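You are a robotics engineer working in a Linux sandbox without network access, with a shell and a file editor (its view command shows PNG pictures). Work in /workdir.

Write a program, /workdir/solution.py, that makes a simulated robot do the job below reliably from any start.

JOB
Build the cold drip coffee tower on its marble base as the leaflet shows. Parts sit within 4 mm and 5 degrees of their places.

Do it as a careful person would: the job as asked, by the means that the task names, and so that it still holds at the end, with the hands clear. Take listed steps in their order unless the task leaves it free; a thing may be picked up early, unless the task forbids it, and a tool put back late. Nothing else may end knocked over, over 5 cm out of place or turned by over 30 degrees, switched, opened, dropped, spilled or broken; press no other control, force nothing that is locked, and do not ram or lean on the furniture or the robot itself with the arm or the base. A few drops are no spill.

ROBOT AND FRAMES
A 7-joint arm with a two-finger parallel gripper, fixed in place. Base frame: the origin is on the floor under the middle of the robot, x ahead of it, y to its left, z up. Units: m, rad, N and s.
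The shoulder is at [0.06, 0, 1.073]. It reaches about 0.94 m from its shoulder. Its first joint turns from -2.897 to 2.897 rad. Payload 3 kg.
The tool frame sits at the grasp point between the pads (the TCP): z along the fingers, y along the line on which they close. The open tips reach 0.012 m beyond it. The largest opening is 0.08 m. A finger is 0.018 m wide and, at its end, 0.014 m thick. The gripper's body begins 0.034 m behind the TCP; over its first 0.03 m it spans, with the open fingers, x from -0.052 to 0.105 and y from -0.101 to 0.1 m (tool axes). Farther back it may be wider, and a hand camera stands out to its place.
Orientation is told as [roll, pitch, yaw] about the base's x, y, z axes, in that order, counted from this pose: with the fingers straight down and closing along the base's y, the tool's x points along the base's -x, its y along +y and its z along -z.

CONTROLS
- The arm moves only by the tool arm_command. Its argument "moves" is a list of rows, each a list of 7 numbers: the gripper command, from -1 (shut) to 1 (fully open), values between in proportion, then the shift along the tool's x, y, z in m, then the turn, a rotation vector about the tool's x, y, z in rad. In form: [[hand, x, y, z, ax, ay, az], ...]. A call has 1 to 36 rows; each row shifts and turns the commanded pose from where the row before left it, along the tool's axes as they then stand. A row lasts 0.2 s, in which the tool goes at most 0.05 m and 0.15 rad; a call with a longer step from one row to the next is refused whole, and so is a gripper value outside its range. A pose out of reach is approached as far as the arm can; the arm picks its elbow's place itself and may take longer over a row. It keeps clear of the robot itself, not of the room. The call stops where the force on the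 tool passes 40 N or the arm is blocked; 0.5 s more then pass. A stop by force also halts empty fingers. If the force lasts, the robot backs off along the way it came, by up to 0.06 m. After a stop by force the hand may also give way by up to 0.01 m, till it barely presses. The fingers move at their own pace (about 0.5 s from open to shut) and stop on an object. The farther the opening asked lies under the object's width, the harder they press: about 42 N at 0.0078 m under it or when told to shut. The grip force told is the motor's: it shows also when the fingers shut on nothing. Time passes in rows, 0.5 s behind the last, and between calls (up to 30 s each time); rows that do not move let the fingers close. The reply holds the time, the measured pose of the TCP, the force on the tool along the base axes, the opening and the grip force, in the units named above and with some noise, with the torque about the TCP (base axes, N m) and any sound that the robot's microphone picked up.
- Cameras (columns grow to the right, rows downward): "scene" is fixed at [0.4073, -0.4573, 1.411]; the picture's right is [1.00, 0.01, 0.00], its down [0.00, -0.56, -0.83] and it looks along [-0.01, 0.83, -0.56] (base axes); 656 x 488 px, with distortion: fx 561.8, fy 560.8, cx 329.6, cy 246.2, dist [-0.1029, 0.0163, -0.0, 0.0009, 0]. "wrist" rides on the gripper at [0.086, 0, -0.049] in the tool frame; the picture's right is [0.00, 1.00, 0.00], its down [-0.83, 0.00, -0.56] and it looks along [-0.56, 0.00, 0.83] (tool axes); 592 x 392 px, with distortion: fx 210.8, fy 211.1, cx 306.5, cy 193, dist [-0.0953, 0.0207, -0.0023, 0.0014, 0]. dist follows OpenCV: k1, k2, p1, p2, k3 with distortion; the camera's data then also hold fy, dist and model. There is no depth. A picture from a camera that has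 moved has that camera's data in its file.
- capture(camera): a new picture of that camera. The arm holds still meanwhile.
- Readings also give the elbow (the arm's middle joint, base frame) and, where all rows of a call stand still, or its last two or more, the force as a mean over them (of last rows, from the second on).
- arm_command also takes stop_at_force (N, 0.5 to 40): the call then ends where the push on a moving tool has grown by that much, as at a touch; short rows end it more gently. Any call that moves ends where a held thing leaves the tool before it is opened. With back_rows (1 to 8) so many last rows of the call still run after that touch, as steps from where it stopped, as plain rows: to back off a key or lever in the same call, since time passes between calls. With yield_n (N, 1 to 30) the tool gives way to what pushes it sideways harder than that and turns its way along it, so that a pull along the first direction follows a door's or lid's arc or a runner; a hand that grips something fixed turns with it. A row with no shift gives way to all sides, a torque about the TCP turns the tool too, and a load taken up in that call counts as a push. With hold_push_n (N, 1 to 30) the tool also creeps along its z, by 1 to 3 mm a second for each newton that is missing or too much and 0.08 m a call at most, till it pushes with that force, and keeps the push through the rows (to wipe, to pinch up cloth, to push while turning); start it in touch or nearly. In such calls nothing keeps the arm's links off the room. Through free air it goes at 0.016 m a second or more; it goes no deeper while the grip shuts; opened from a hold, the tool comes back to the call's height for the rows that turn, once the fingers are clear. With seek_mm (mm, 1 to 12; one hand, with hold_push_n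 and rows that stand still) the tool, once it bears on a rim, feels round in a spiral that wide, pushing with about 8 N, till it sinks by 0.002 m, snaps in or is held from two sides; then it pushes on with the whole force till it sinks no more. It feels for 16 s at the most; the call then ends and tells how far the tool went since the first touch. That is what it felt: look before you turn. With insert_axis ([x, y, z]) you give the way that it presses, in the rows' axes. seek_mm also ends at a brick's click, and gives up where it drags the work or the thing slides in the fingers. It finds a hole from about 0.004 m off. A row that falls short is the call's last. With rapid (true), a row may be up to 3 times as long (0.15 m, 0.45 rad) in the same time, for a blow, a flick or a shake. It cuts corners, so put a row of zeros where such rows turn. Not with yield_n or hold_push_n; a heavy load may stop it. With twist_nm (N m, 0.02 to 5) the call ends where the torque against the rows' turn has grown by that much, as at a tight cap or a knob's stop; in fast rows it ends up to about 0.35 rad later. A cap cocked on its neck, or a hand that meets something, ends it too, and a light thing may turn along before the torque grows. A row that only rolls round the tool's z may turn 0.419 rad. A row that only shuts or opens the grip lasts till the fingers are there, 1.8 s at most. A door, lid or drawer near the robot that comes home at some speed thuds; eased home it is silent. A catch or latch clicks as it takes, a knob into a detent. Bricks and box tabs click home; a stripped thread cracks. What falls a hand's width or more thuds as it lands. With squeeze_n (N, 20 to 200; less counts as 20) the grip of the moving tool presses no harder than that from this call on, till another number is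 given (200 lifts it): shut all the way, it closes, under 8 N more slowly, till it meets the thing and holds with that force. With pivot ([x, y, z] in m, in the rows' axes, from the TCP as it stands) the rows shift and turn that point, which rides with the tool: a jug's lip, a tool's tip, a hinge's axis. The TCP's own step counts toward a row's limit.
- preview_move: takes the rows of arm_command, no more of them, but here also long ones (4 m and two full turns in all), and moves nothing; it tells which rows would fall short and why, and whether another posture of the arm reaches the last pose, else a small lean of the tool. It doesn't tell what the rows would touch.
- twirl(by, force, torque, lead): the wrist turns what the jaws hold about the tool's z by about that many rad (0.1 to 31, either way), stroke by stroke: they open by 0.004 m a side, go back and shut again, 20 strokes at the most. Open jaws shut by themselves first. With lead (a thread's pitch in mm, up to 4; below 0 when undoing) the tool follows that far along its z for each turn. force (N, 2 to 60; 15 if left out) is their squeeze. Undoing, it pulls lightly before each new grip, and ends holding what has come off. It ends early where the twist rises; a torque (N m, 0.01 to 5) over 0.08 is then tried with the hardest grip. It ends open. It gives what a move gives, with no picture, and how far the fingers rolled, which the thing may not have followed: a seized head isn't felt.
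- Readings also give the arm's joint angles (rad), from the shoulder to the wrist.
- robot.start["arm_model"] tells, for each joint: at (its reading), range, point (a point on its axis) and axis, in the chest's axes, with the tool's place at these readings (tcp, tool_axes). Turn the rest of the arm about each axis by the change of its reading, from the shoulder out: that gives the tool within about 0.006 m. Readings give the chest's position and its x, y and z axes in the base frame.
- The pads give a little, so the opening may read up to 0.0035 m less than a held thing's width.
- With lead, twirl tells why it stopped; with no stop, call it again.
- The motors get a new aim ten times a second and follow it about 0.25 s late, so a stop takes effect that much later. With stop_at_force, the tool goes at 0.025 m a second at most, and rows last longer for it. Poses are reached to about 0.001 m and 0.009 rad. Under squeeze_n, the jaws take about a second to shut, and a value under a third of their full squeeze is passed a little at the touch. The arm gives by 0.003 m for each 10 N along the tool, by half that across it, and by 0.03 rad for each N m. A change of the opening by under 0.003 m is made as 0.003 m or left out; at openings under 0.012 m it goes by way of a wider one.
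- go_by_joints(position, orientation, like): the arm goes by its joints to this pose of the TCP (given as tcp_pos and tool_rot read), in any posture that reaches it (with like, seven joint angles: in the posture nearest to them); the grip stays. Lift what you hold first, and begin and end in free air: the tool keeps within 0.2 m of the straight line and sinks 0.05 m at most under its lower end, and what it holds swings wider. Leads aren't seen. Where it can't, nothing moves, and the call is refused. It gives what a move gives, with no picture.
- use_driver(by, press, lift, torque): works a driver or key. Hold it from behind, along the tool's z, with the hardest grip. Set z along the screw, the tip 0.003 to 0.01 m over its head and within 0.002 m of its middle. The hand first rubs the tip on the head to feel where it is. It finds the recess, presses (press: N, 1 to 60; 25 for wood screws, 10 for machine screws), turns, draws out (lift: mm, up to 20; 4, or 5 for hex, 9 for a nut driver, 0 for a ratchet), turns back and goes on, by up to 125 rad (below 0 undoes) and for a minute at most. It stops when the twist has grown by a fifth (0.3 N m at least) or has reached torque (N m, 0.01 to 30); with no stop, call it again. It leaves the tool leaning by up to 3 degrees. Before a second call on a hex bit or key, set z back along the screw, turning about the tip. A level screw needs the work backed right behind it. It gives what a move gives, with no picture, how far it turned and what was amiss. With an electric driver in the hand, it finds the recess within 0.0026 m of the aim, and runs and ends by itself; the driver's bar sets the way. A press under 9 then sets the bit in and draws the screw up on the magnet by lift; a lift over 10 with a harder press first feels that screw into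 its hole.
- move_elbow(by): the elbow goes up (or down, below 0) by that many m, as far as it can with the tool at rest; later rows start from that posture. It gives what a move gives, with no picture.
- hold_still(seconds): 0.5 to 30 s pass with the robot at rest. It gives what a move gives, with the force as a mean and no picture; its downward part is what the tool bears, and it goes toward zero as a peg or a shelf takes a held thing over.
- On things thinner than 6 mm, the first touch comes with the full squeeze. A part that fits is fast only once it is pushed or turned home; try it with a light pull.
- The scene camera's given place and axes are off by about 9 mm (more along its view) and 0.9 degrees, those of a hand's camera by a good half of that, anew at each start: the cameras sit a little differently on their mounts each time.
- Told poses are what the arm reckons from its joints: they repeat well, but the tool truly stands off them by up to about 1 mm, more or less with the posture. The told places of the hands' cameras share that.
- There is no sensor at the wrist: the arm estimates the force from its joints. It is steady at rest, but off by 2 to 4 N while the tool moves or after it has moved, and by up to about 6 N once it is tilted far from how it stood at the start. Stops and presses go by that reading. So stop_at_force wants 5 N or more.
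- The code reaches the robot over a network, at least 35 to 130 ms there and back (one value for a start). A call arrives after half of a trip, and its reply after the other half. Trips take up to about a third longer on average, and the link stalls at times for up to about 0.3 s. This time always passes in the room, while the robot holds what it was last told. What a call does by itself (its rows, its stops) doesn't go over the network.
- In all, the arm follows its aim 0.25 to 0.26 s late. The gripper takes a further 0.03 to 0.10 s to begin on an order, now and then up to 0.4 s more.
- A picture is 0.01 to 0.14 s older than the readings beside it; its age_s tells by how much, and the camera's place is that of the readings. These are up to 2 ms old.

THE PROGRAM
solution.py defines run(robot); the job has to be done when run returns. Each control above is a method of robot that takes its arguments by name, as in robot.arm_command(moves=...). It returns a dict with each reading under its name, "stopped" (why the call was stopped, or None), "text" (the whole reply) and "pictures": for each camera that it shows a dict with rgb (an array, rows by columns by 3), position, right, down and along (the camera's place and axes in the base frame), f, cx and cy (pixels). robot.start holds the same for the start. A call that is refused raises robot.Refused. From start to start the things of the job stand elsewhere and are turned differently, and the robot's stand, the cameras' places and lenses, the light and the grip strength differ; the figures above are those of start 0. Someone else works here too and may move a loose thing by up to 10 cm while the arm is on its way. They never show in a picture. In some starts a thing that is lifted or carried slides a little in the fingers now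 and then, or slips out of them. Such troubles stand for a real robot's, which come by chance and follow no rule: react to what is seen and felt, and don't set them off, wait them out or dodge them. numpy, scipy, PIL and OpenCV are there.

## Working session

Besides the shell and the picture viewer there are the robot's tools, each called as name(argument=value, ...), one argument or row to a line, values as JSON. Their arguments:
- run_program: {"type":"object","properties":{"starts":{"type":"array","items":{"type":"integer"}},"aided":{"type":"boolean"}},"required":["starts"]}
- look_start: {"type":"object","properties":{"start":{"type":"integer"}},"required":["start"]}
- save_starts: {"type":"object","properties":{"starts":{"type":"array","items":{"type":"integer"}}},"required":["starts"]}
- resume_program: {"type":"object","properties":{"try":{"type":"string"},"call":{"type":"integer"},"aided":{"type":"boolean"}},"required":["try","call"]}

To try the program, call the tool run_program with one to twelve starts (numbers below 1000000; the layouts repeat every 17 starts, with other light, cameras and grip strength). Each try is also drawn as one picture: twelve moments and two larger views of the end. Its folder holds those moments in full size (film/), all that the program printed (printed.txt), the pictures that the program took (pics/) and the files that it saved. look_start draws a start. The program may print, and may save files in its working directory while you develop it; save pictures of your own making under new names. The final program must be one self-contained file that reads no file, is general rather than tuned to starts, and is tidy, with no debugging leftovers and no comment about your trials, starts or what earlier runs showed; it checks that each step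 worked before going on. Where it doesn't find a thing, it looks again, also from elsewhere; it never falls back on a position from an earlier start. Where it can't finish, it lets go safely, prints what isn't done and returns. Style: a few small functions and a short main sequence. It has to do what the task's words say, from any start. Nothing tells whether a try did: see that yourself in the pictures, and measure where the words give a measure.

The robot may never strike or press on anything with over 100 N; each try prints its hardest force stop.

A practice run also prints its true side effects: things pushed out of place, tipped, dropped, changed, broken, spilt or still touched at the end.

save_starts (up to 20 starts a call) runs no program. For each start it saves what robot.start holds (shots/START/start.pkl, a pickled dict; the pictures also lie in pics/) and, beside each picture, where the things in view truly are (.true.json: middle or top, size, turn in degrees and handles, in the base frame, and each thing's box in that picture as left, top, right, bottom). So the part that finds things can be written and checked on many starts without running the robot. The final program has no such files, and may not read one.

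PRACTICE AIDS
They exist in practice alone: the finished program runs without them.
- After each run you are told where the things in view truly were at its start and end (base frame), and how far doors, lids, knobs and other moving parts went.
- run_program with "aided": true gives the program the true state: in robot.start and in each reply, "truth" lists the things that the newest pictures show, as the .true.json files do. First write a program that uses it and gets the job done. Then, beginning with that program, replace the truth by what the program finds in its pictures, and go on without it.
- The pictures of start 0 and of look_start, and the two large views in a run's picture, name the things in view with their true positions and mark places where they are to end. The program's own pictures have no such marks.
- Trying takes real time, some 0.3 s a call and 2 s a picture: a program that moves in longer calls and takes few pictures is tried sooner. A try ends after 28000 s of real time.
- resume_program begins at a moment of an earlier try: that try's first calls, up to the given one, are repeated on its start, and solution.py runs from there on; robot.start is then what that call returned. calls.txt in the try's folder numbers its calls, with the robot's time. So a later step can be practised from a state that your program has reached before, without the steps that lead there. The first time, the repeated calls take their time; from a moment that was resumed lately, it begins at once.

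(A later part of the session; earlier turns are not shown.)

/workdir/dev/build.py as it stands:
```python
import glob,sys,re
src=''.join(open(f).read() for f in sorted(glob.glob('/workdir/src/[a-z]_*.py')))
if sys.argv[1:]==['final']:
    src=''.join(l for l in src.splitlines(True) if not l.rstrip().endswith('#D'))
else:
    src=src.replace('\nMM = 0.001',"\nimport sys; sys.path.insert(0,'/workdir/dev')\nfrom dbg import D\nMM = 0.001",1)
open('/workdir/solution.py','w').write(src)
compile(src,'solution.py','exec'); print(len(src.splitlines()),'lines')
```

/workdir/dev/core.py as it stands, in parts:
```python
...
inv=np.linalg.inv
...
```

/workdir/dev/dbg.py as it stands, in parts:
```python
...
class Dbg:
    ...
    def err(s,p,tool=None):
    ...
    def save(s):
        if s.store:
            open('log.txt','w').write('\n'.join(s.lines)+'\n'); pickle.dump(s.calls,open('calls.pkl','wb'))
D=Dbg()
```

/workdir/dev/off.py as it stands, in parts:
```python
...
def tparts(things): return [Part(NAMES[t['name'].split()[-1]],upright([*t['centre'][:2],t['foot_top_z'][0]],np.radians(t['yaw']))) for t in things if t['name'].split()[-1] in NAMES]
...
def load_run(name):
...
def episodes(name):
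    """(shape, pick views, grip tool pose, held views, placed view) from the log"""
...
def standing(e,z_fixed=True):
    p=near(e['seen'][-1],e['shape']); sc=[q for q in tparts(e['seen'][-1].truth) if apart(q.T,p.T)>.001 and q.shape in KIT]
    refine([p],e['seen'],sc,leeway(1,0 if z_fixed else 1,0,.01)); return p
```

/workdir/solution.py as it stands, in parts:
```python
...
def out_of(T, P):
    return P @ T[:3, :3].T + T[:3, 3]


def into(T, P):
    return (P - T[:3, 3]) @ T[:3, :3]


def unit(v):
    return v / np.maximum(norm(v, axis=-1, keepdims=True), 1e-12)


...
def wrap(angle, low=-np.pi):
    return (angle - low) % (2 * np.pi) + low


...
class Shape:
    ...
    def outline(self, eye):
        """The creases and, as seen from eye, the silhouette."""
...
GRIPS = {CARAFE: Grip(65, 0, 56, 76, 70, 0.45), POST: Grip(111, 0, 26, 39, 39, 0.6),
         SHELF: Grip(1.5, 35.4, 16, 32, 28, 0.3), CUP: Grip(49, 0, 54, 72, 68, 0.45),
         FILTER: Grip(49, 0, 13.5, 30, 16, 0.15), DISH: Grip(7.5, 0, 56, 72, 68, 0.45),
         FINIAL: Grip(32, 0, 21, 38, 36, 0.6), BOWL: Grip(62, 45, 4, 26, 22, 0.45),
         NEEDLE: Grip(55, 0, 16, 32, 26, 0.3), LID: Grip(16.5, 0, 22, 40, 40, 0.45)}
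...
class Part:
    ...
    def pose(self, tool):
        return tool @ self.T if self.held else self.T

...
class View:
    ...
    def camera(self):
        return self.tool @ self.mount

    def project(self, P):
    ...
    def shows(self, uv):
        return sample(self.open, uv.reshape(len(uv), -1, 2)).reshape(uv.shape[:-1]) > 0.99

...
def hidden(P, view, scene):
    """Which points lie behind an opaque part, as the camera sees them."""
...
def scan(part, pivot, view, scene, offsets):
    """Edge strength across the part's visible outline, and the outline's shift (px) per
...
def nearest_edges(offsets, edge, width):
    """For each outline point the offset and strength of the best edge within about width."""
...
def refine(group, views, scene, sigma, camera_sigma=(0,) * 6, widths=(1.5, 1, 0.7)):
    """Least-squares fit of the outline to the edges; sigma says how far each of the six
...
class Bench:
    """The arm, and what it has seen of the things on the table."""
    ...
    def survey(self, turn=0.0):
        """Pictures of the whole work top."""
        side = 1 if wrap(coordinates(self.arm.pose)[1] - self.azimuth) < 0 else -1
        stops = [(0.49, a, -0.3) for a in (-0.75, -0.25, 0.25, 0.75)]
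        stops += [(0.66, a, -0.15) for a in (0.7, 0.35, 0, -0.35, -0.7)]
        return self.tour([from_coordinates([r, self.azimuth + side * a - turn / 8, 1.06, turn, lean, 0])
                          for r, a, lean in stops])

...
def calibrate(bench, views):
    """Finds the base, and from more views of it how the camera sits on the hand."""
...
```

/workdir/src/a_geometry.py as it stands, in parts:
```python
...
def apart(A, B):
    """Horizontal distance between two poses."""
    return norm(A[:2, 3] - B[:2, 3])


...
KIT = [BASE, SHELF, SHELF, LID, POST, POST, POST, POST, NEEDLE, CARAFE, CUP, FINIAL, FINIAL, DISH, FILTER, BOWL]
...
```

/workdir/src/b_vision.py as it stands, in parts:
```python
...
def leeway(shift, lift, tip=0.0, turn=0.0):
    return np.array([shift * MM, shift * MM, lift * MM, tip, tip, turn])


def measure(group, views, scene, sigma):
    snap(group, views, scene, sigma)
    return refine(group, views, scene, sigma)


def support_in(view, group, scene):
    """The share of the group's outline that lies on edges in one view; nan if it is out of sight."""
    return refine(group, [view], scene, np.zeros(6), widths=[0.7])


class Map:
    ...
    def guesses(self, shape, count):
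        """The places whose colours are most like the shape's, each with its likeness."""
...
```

```bash
cd /workdir; cat > dev/brief.sh <<'E'
#!/bin/bash
# events only
for d in "$@"; do echo "== $d"; grep -E 'TROUBLE|SLID|stopped|HEARD|missing \([a-z]|miss [0-9][0-9]|calibrated' /workdir/runs/$d/log.txt | sed 's/found (.*) missing/missing/' | cut -c1-190; done
E
chmod +x dev/brief.sh; dev/brief.sh 016_start{1,2,3,4}; grep -v '^[0-9]*     \.' runs/016_start1/log.txt | grep -A22 'STEP 13' | cut -c1-170 | head -40;  grep -v '^[0-9]*     \.' runs/016_start2/log.txt | grep -A12 'STEP 2' | cut -c1-170 | head -24
```

```text
== 016_start1
30 calibrated 0.574 <0.4 -0.3 -0.2 y0.4> [86.7 1.22 -53.0]
59 stopped stopped in row 1: the force on the tool changed by as much as was asked; the commanded pose now lies on the row's line, as far along as the tool got [-0.40 -1.00 1.00]
544 TROUBLE the bowl is not in the fingers
553 missing (bowl)
571 missing (bowl)
591 missing (bowl)
== 016_start2
30 calibrated 0.672 <-0.5 0.0 -0.4 y-0.4> [87.7 3.11 -51.1]
30 missing (post post post)
73 stopped stopped in row 1: the force on the tool changed by as much as was asked; the commanded pose now lies on the row's line, as far along as the tool got [1.10 -1.30 0.80]
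81 TROUBLE the post is not where it was
90 missing (post post)
112 TROUBLE the post is not where it was
121 missing (post post)
143 TROUBLE the post is not where it was
152 missing (post post)
172 TROUBLE the post is not where it was
181 missing (post post)
204 TROUBLE the post is not where it was
213 missing (post post)
== 016_start3
30 calibrated 0.529 <-0.6 0.3 -0.6 y0.4> [84.5 3.82 -56.5]
56 stopped stopped in row 1: the force on the tool changed by as much as was asked; the commanded pose now lies on the row's line, as far along as the tool got [-1.30 0.70 2.20]
121  SLID <1.9 2.0 -1.6>
138 stopped stopped in row 1: the force on the tool changed by as much as was asked; the commanded pose now lies on the row's line, as far along as the tool got [0.70 1.40 0.70]
533  SLID <-0.6 0.1 -1.0 T1>
609  SLID <-0.7 -0.1 -1.1>
== 016_start4
28 calibrated 0.651 <-0.3 -0.4 -0.1 y0.5> [87.1 0.96 -53.8]
28 missing (post)
77 stopped stopped in row 1: the force on the tool changed by as much as was asked; the commanded pose now lies on the row's line, as far along as the tool got [0.00 0.20 1.80]
118 stopped stopped in row 1: the force on the tool changed by as much as was asked; the commanded pose now lies on the row's line, as far along as the tool got [-0.50 0.60 -1.60]
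161 stopped stopped in row 1: the force on the tool changed by as much as was asked; the commanded pose now lies on the row's line, as far along as the tool got [-1.10 1.40 0.80]
457  SLID <2.0 1.5 -2.3>
637  SLID <1.0 -0.4 -0.5 T1>
639  SLID <-0.6 0.4 -0.3 T1>
527 STEP 13 bowl 14.5 [0.08 -0.00]
529  seen 0.37 <-0.0 -0.4 0.8>
531  seen 0.402 <0.1 -0.5 0.7>
544  width 0.0021 [1.20 -0.40 2.40]
544 TROUBLE the bowl is not in the fingers
553  still needle [] <0.4 -0.5 0.5>
553  still lid [0.47 0.49 0.18 0.52] <1.1 -0.5 -0.7>
553 found () missing (bowl)
571  still needle [0.40 0.48 0.43] <0.4 -0.5 0.5>
571  still lid [0.44 0.46] <1.1 -0.5 -0.7>
571 found () missing (bowl)
572 miss 2.28 0.0041 [0.49 2.00 1.06 -0.80 -0.30 0.00] [0.49 2.00 1.06 -0.80 -0.30 0.00]
577 miss 2.32 0.00723 [0.49 1.00 1.06 -0.80 -0.30 -0.00] [0.49 0.99 1.06 -0.80 -0.29 -0.00]
591  still needle [0.38 0.39] <0.4 -0.5 0.5>
591  still lid [0.43 0.44] <1.1 -0.5 -0.7>
591 found () missing (bowl)
591 STEP 13 bowl 0 False
78 STEP 2 post 16.2 [0.04 -0.00]
79 miss 2.2 0.00889 [0.35 -0.74 0.97 0.04 -0.00 0.00] [0.35 -0.74 0.97 0.04 0.01 0.00]
81  seen 0.0336 <-332.9 -33.7 -2.1>
81 TROUBLE the post is not where it was
90  still dish [] <0.3 -0.1 -0.3>
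90  still needle [] <-0.5 -0.3 0.2>
90  still filter [] <0.1 -0.6 0.9>
90  still lid [] <-0.1 -0.3 -0.1>
90  still finial [] <-0.5 -0.4 0.4>
90  still shelf [0.57 0.78 0.59 0.60] <-0.5 0.4 -0.7 y-0.2>
90  still post [] <-0.6 -0.1 -0.7>
90  still shelf [0.75 0.79 0.69] <-0.6 -0.2 -0.5 y-0.1>
90  still finial [] <-0.4 -0.4 -0.9>
--
110 STEP 2 post 16.2 [0.04 -0.00]
112  seen 0.0332 <-333.4 -33.2 -2.0>
112 TROUBLE the post is not where it was
121  still dish [] <0.3 -0.1 -0.3>
121  still needle [] <-0.5 -0.3 0.2>
121  still filter [] <0.1 -0.6 0.9>
121  still lid [] <-0.1 -0.3 -0.1>
121  still finial [] <-0.5 -0.4 0.4>
121  still shelf [0.65 0.80 0.60 0.50] <-0.5 0.4 -0.7 y-0.2>
121  still post [] <-0.6 -0.1 -0.7>
```

```bash
cd /workdir; for x in "016_start1 59" "016_start4 77" "016_start4 118" "016_start3 138"; do set -- $x; grep -B3 -A2 "^$2 stopped" runs/$1/log.txt | cut -c1-120; echo; done; grep -h -B2 -A3 SLID runs/016_start[34]/log.txt | cut -c1-170
```

```text
56     . [0.45 0.20 0.23] [0.32 0.42] [0.10 -0.90 -1.60] z=0.8510
57     . [0.15 0.10 0.03] [0.32 0.42] [0.40 -0.90 -1.00] z=0.8485
58     . [0.15 0.60 1.03] [0.32 0.42] [-0.40 -0.40 0.20] z=0.8460
59 stopped stopped in row 1: the force on the tool changed by as much as was asked; the commanded pose now lies on the r
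59     . [0.05 0.60 3.63] [0.32 0.42] [-0.40 -1.00 1.00] z=0.8435
59  down 0.133 <0.2 1.4 -15.0> [-0.40 -1.00 1.00]

74     . [0.47 0.52 0.01] [0.37 -0.03] [-0.50 0.80 -0.20] z=0.8501
75     . [0.77 0.22 0.11] [0.37 -0.03] [0.10 0.30 -0.60] z=0.8476
76     . [0.87 -0.08 1.31] [0.37 -0.03] [-0.20 -1.00 2.60] z=0.8451
77 stopped stopped in row 1: the force on the tool changed by as much as was asked; the commanded pose now lies on the r
77     . [0.77 -0.08 3.81] [0.37 -0.03] [0.00 0.20 1.80] z=0.8426
77  down 0.309 <0.4 -0.2 -15.1> [0.00 0.20 1.80]

115     . [-0.59 0.47 0.27] [0.10 0.07] [-1.30 1.50 -0.10] z=0.8721
116     . [-0.59 0.27 0.20] [0.10 0.07] [-0.90 1.10 -0.90] z=0.8698
117     . [-0.49 0.47 0.54] [0.10 0.07] [-0.60 0.80 0.20] z=0.8675
118 stopped stopped in row 1: the force on the tool changed by as much as was asked; the commanded pose now lies on the 
118     . [-0.19 0.57 2.97] [0.10 0.07] [-0.50 0.60 -1.60] z=0.8651
118  down -0.697 <0.5 1.3 -37.2> [-0.50 0.60 -1.60]

135     . [0.67 0.92 -0.56] [-0.01 1.01] [0.00 1.20 0.90] z=0.8748
136     . [0.47 0.52 -0.42] [-0.01 1.01] [0.00 1.60 0.40] z=0.8724
137     . [0.87 0.62 -0.39] [-0.01 1.01] [1.10 1.60 -0.20] z=0.8701
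138 stopped stopped in row 1: the force on the tool changed by as much as was asked; the commanded pose now lies on the 
138     . [1.07 1.32 0.84] [-0.01 1.01] [0.70 1.40 0.70] z=0.8678
138  down -0.503 <2.7 3.6 -36.3 T1> [0.70 1.40 0.70]

119  placing 14.1 [-0.07 0.45 -0.00]
121  held 0.526 <0.8 0.9 -1.1> d[-0.27 -0.03 0.33] tilt 0.1 | 0.742 d[0.15 -0.14 0.59] tilt 1.5
121  SLID <1.9 2.0 -1.6>
121  tower 0.427 <-0.5 0.6 -0.6 y0.3>
123  held 0.733 <2.2 1.9 -1.5 T1> d[0.21 0.03 -0.09] tilt 0.1 | 0.698 d[0.77 0.12 -1.45] tilt 0.9
123  tower 0.351 <-0.3 0.7 -0.8 y0.4>
--
531  placing 26 [-0.05 0.00 -0.01]
533  held 0.12 <0.8 -1.4 -1.0 T1> d[0.12 -0.18 0.20] tilt 0.1 | 0.302 d[0.15 2.00 0.15] tilt 1.1
533  SLID <-0.6 0.1 -1.0 T1>
533  tower 0.371 <-0.0 -0.2 -0.9 y0.4>
535  held 0.249 <-0.8 0.5 0.1 T1> d[0.10 0.10 -0.05] tilt 0.0 | 0.274 d[-0.55 -0.02 0.09] tilt 1.0
535  tower 0.38 <-0.1 -0.4 -0.8 y0.4>
--
607  placing 40 [0.05 0.01 -0.00]
609  held 0.37 <-0.6 0.1 -0.7> d[-0.36 0.08 0.44] tilt 0.1 | 0.488 d[-1.45 0.08 0.79] tilt 4.6
609  SLID <-0.7 -0.1 -1.1>
609  tower 0.352 <-0.1 -0.5 -1.0 y0.4>
611  held 0.458 <-0.7 0.1 -1.4 T4> d[0.14 0.11 -0.09] tilt 0.0 | 0.446 d[0.89 0.10 0.57] tilt 2.1
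611  tower 0.376 <-0.2 -0.5 -1.3 y0.4>
--
455  tower 0.479 <-0.3 -1.2 -0.6 y0.6>
457  held 0.391 <-0.4 -0.2 0.5> d[0.11 -0.00 0.07] tilt 0.0 | 0.482 d[-3.86 0.84 1.78] tilt 1.2
457  SLID <2.0 1.5 -2.3>
457  tower 0.461 <-0.2 -1.1 -0.6 y0.6>
457  under shelf <-0.1 -0.2 -0.6 y0.3> d[-0.13 -0.05 0.00] tilt 0.0
457  under post <-0.5 0.2 -0.6> d[-0.12 0.00 -0.00] tilt 0.0
--
635  placing 26.3 [0.03 -0.00 -0.00]
637  held 0.254 <1.5 -0.7 0.2 T1> d[0.08 0.21 0.52] tilt 0.1 | 0.349 d[0.05 0.68 1.15] tilt 0.5
637  SLID <1.0 -0.4 -0.5 T1>
637  tower 0.475 <0.3 -0.9 -0.3 y0.6>
639  held 0.362 <0.3 -0.2 -0.9 T1> d[0.14 0.25 -0.13] tilt 0.0 | 0.438 d[0.73 1.35 -0.70] tilt 0.3
639  SLID <-0.6 0.4 -0.3 T1>
639  tower 0.47 <0.3 -0.7 -0.4 y0.5>
639  under shelf <-0.1 0.3 -0.4 y-0.4> d[-0.03 0.16 0.00] tilt 0.0
640     . [0.45 -0.21 1.09] [0.00 0.00] [-1.30 1.40 -2.20] z=1.0916
```

```bash
cd /workdir/dev; cat > r5.py <<'E'
from off import *
job,V,C=load_run(sys.argv[1]); sv=list(V.values())[:9]; shape={s.name:s for s in KIT}[sys.argv[2]]
D.truth=[t for v in sv for t in v.truth]
chart=job.chart(sv); 
for l,p in chart.guesses(shape,10):
    e0=D.err(p); views=sorted(sv,key=lambda v:apart(v.camera,p.T))[:5]
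    s=measure([p],views,[],leeway(4,1,turn=.04)); print(round(l,2),e0,'->',round(s,2),D.err(p),np.array([support_in(v,[p],[]) for v in views]))
im=np.vstack([np.hstack([sv[i].raw[...,::-1] for i in r]) for r in ((0,1,2),(8,7,6))])
cv2.imwrite('../tmp/a.png',im)
E
python3 r5.py 016_start2 post
```

```text
0.69 <-165.1 -5.9 -2.0> -> 0.15 <-170.1 -6.6 -1.9> [0.1087    nan 0.1922    nan    nan]
0.67 <-357.1 -19.9 -2.0> -> 0.08 <-353.9 -29.5 -2.2> [0.0827    nan    nan    nan    nan]
0.67 <-237.1 -1.9 -2.0> -> 0.15 <-239.5 -1.1 -2.3> [0.1627 0.0944    nan    nan 0.2457]
0.65 <-363.1 253.1 -2.0> -> 0.07 <-361.5 249.6 -2.0> [0.0636 0.1193 0.0297    nan    nan]
0.65 <-333.1 -9.9 -2.0> -> 0.14 <-335.5 -16.6 -2.5> [0.1228 0.2688    nan    nan    nan]
0.64 <-0.1 -1.9 -2.0> -> 0.56 <-0.6 -0.1 -0.7> [0.6482 0.5472 0.552  0.472  0.5889]
0.63 <-213.1 3.1 -2.0> -> 0.18 <-204.9 2.4 -1.8> [0.2212 0.1716    nan    nan 0.0601]
0.62 <-690.1 415.1 -2.0> -> 0.04 <-690.5 408.6 -1.9> [0.0412    nan    nan    nan    nan]
0.61 <5.9 1.1 -2.0> -> 0.57 <-0.5 -0.6 -1.4> [0.6543 0.5305 0.5242 0.5785    nan]
0.61 <-0.1 0.1 -2.0> -> 0.43 <-0.6 -0.1 -0.6> [0.567  0.3259 0.57   0.4595 0.1335]
```

View /workdir/tmp/a.png

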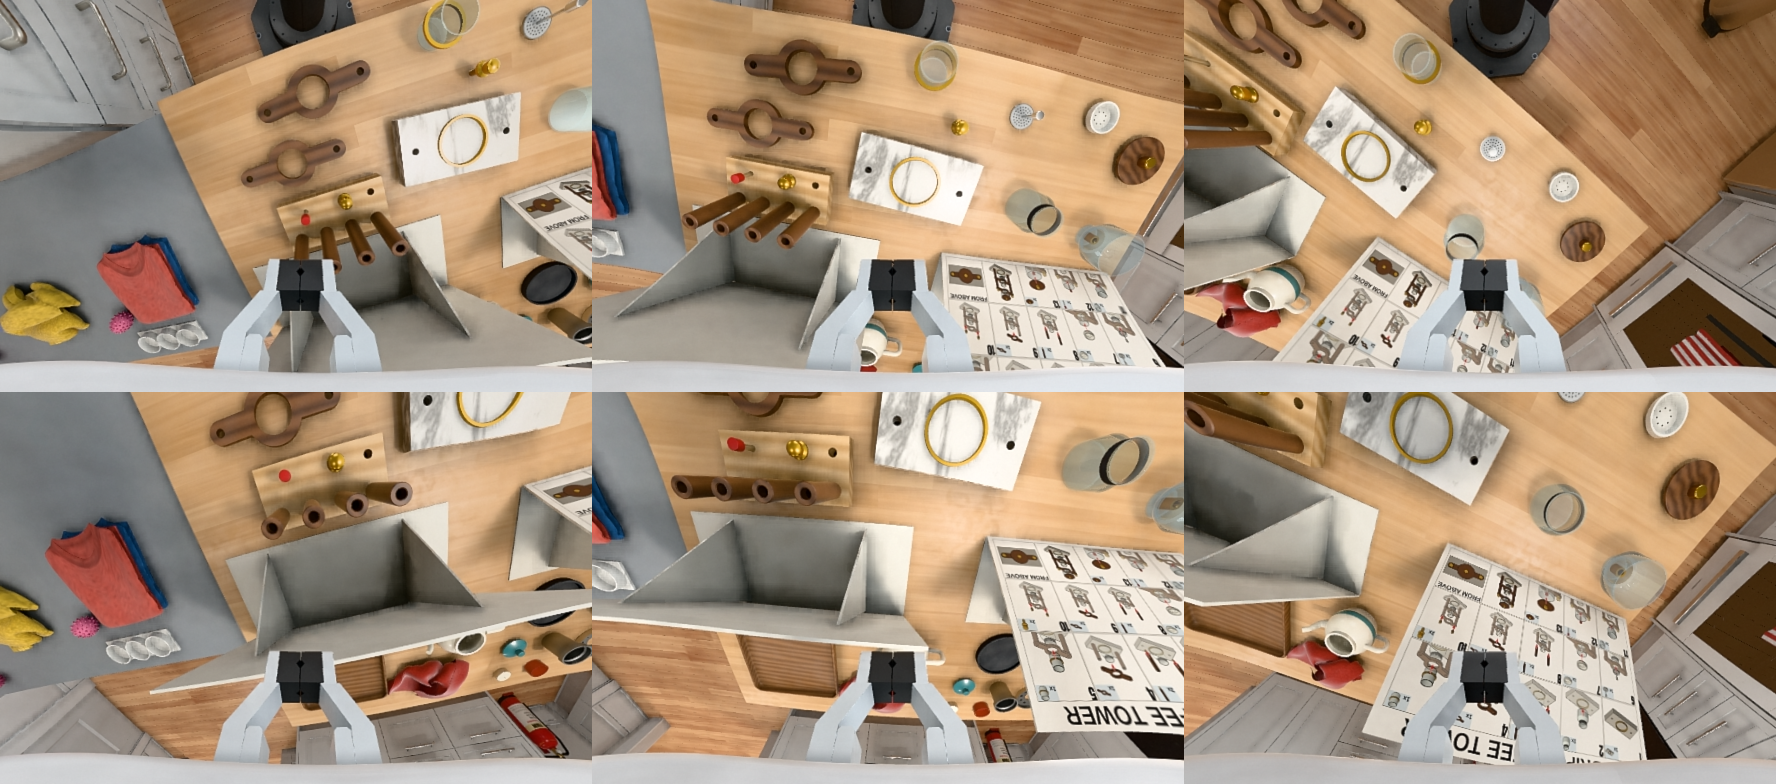

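```bash
cd /workdir; cat > dev/x2.py <<'E'
def run(robot):
    robot = D.wrap(robot); bench=Bench(robot)
    views=bench.survey(); calibrate(bench,views); D.save()
E
python3 dev/build.py; cat dev/x2.py >> solution.py
cd dev; cat > m1.py <<'E'
from off import *
import collections
runs=sys.argv[1].split(',')
def rows(part,view,scene,width=1.0):
    T=part.pose(view.tool); camera=view.camera; sh=part.shape
    O=sh.outline(into(T,camera[:3,3])); ne=len(sh.edges)
    key=[]
    for j,o in enumerate(O):
        if j<ne: key.append(('c',round(np.hypot(*o[:2])*1000,1),round(o[2]*1000,1)))
        else:
            k=np.searchsorted(sh.profile[:,1],o[2]); key.append(('s',round(sh.profile[k-1,1]*1000),round(sh.profile[k,1]*1000)))
    P=out_of(T,O[:,:3]); uv=view.project(P); seen=view.shows(uv)
    if seen.sum()<5: return None
    seen[seen]=~hidden(P[seen],view,{part,*scene})
    offs=np.arange(-6,7)/2; edge,J=scan(part,T,view,scene,offs)
    if len(J)<10: return None
    miss,st=nearest_edges(offs,edge,width); O=O[seen]; key=[k for k,s in zip(key,seen) if s]
    rad=unit(O[:,:3]*[1,1,0])
    return key,miss,st,J[:,:6],(J[:,:3]*rad).sum(1),J[:,2]
data=collections.defaultdict(list)
for r in runs:
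    job,E=episodes(r)
    for e in E:
        if e['grip'] is None or e['shape'].profile is None or not e['held'] or e['width']<.001: continue
        p=standing(e); sc=[q for q in tparts(e['seen'][-1].truth) if apart(q.T,p.T)>.003 and q.shape in KIT]
        R=[rows(p,v,sc) for v in e['seen']]; data[p.shape.name].append(('stand',[x for x in R if x]))
        load=Part(p.shape,inv(e['grip'])@p.T,True)
        if not GRIPS[p.shape].offset: load.T[1,3]=0
        refine([load],e['held'][:2],[],np.array([.7e-3,1e-3,.2e-3,.004,.002,0]),widths=(2,1.5,1,.7))
        R=[rows(load,v,[]) for v in e['held'][:2]]; data[p.shape.name].append(('held',[x for x in R if x]))
    print(r,flush=True)
pickle.dump(dict(data),open('m1.pkl','wb'))
E
cat > m2.py <<'E'
from off import *
data=pickle.load(open('m1.pkl','rb'))
for name,L in data.items():
    keys=sorted({k for _,R in L for x in R for k in x[0]}); n=2*len(keys); N=n+6*len(L); A=[];b=[];w=[];kk=[];md=[]
    for j,(mode,R) in enumerate(L):
        sig=np.array([1.5,1.5,.4,0,0,0])*1e-3 if mode=='stand' else np.array([.7e-3,.7e-3,.5e-3,.004,.004,0])
        for key,miss,st,J,dr,dz in R:
            a=np.zeros((len(miss),N)); idx=np.array([keys.index(k) for k in key]); ar=np.arange(len(miss))
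            a[ar,2*idx]=dr*1e-3; a[ar,2*idx+1]=dz*1e-3*np.array([k[0]=='c' for k in key]); a[:,n+6*j:n+6*j+6]=J*sig
            A.append(a); b.append(miss); w.append(st*min(1,60/len(miss))); kk.append(idx); md.append(np.full(len(miss),mode=='held'))
    A=np.vstack(A); b,w,kk,md=map(np.concatenate,(b,w,kk,md)); x=np.zeros(N)
    for it in range(20):
        nr=1/(1+((b-A@x)/.6)**2); W=A.T*w*nr; x=np.linalg.solve(W@A+np.eye(N),W@b)
    print(name,len(L)//2)
    for i,k in enumerate(keys):
        m=kk==i; sc=w/ (w.max())
        print('   ',k,f'dr {x[2*i]:.2f} dz {x[2*i+1]:.2f}  n {m.sum()} held {md[m].mean():.2f} near {np.average(nr[m],weights=w[m]+1e-9):.2f} str {sc[m].mean():.2f}')
E
python3 m1.py 015_start14,016_start1,016_start3,016_start4,013; python3 m2.py | sed 's/np.float64//g'
```

```text
1072 lines
015_start14
016_start1
016_start3
016_start4
013
carafe 5
    ('c', (27.7), (65.0)) dr -0.18 dz -0.13  n 960 held 0.43 near 0.81 str 0.80
    ('c', (27.8), (76.8)) dr -0.21 dz -0.05  n 904 held 0.39 near 0.84 str 0.79
    ('c', (28.8), (82.0)) dr 0.27 dz -0.08  n 916 held 0.38 near 0.65 str 0.58
    ('c', (38.5), (1.0)) dr 0.11 dz 0.36  n 1280 held 0.50 near 0.56 str 0.56
    ('s', 3, 45) dr 0.06 dz 0.00  n 840 held 0.50 near 0.61 str 0.67
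    ('s', 45, 63) dr 1.00 dz 0.00  n 230 held 0.22 near 0.55 str 0.63
    ('s', 63, 65) dr -0.39 dz 0.00  n 30 held 0.67 near 0.91 str 0.89
    ('s', 65, 77) dr 0.13 dz 0.00  n 120 held 0.00 near 0.53 str 0.64
    ('s', 77, 82) dr -0.26 dz 0.00  n 60 held 0.00 near 0.48 str 0.60
post 18
    ('c', (5.0), (0.5)) dr 0.04 dz -0.48  n 644 held 0.56 near 0.65 str 0.59
    ('c', (6.4), (135.7)) dr 0.33 dz 0.04  n 1392 held 0.38 near 0.62 str 0.69
    ('c', (12.5), (135.6)) dr -0.39 dz 0.04  n 1446 held 0.38 near 0.65 str 0.61
    ('c', (12.7), (26.3)) dr -0.00 dz 0.12  n 830 held 0.51 near 0.87 str 0.73
    ('s', 0, 2) dr 0.54 dz 0.00  n 60 held 0.93 near 0.74 str 0.80
    ('s', 2, 26) dr -0.12 dz 0.00  n 384 held 0.82 near 0.72 str 0.56
    ('s', 26, 136) dr -0.33 dz 0.00  n 6882 held 0.42 near 0.79 str 0.73
cup 5
    ('c', (24.8), (72.0)) dr 0.10 dz -0.13  n 854 held 0.43 near 0.64 str 0.57
    ('c', (26.5), (1.0)) dr 0.18 dz 0.88  n 1060 held 0.50 near 0.61 str 0.47
    ('c', (26.8), (39.0)) dr 0.23 dz -0.29  n 1060 held 0.50 near 0.83 str 0.79
    ('c', (27.0), (72.0)) dr 0.05 dz -0.11  n 876 held 0.38 near 0.68 str 0.57
    ('c', (32.5), (34.0)) dr 0.07 dz 0.14  n 1248 held 0.49 near 0.51 str 0.71
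    ('c', (32.5), (39.0)) dr -0.01 dz -0.19  n 1188 held 0.46 near 0.83 str 0.69
    ('s', 0, 34) dr -0.23 dz 0.00  n 680 held 0.50 near 0.39 str 0.52
    ('s', 34, 39) dr -0.26 dz 0.00  n 80 held 0.50 near 0.85 str 0.85
    ('s', 39, 72) dr -0.09 dz 0.00  n 426 held 0.20 near 0.70 str 0.68
dish 4
    ('c', (24.8), (18.0)) dr 0.04 dz -0.04  n 696 held 0.44 near 0.83 str 0.68
    ('c', (27.8), (6.5)) dr 0.07 dz 0.28  n 354 held 0.48 near 0.86 str 0.76
    ('c', (28.0), (18.0)) dr -0.01 dz 0.11  n 744 held 0.40 near 0.87 str 0.70
    ('s', 6, 18) dr -0.08 dz 0.00  n 98 held 0.02 near 0.83 str 0.65
finial 8
    ('c', (10.2), (48.0)) dr 0.15 dz -0.09  n 479 held 0.26 near 0.62 str 0.69
    ('c', (12.9), (29.3)) dr 0.03 dz 0.23  n 387 held 0.32 near 0.58 str 0.69
    ('c', (13.1), (26.0)) dr -0.27 dz -0.29  n 388 held 0.42 near 0.77 str 0.71
    ('s', 0, 2) dr 0.38 dz 0.00  n 44 held 0.64 near 0.78 str 0.64
    ('s', 2, 26) dr 0.13 dz 0.00  n 314 held 0.73 near 0.73 str 0.72
    ('s', 26, 30) dr -0.20 dz 0.00  n 74 held 0.14 near 0.83 str 0.76
    ('s', 31, 36) dr -0.75 dz 0.00  n 122 held 0.56 near 0.69 str 0.62
    ('s', 36, 46) dr 0.18 dz 0.00  n 160 held 0.00 near 0.69 str 0.72
    ('s', 46, 49) dr 0.42 dz 0.00  n 32 held 0.00 near 0.86 str 0.73
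    ('s', 49, 52) dr 0.36 dz 0.00  n 40 held 0.90 near 0.70 str 0.89
bowl 3
    ('c', (6.2), (26.0)) dr -0.02 dz -0.09  n 288 held 0.50 near 0.75 str 0.70
    ('c', (9.8), (26.0)) dr 0.13 dz -0.13  n 288 held 0.50 near 0.87 str 0.75
    ('c', (43.8), (85.0)) dr 0.08 dz 0.10  n 587 held 0.41 near 0.50 str 0.57
    ('c', (45.8), (85.0)) dr 0.15 dz 0.00  n 591 held 0.41 near 0.65 str 0.61
    ('s', 0, 22) dr 0.77 dz 0.00  n 264 held 0.50 near 0.45 str 0.31
    ('s', 36, 85) dr -0.06 dz 0.00  n 482 held 0.40 near 0.77 str 0.73
needle 3
    ('c', (7.8), (56.5)) dr -0.25 dz -0.34  n 116 held 0.33 near 0.88 str 0.80
    ('c', (7.8), (70.3)) dr -0.37 dz 0.21  n 214 held 0.33 near 0.73 str 0.68
    ('s', 0, 14) dr 0.44 dz 0.00  n 168 held 0.50 near 0.42 str 0.43
    ('s', 14, 50) dr -0.13 dz 0.00  n 406 held 0.53 near 0.73 str 0.64
    ('s', 50, 56) dr -0.81 dz 0.00  n 46 held 0.61 near 0.70 str 0.82
    ('s', 56, 70) dr -0.20 dz 0.00  n 84 held 0.00 near 0.90 str 0.72
lid 3
    ('c', (9.5), (31.0)) dr -0.29 dz -0.17  n 186 held 0.23 near 0.38 str 0.58
    ('c', (47.8), (13.0)) dr -0.18 dz 0.09  n 635 held 0.42 near 0.74 str 0.62
    ('s', 6, 13) dr -0.37 dz 0.00  n 72 held 0.50 near 0.82 str 0.71
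    ('s', 14, 29) dr -0.18 dz 0.00  n 84 held 0.00 near 0.75 str 0.43
    ('s', 29, 32) dr 0.04 dz 0.00  n 12 held 0.00 near 0.73 str 0.44
filter 4
    ('c', (6.5), (56.5)) dr -0.04 dz 0.13  n 288 held 0.33 near 0.68 str 0.81
    ('c', (22.3), (4.5)) dr 0.30 dz 0.26  n 666 held 0.51 near 0.83 str 0.87
    ('s', 0, 5) dr 0.20 dz 0.00  n 64 held 0.50 near 0.84 str 0.89
    ('s', 5, 38) dr -0.14 dz 0.00  n 512 held 0.53 near 0.75 str 0.82
    ('s', 38, 44) dr -0.74 dz 0.00  n 64 held 0.72 near 0.61 str 0.69
    ('s', 44, 55) dr -0.20 dz 0.00  n 80 held 0.00 near 0.66 str 0.73
    ('s', 55, 57) dr -0.05 dz 0.00  n 16 held 0.00 near 0.69 str 0.75
```

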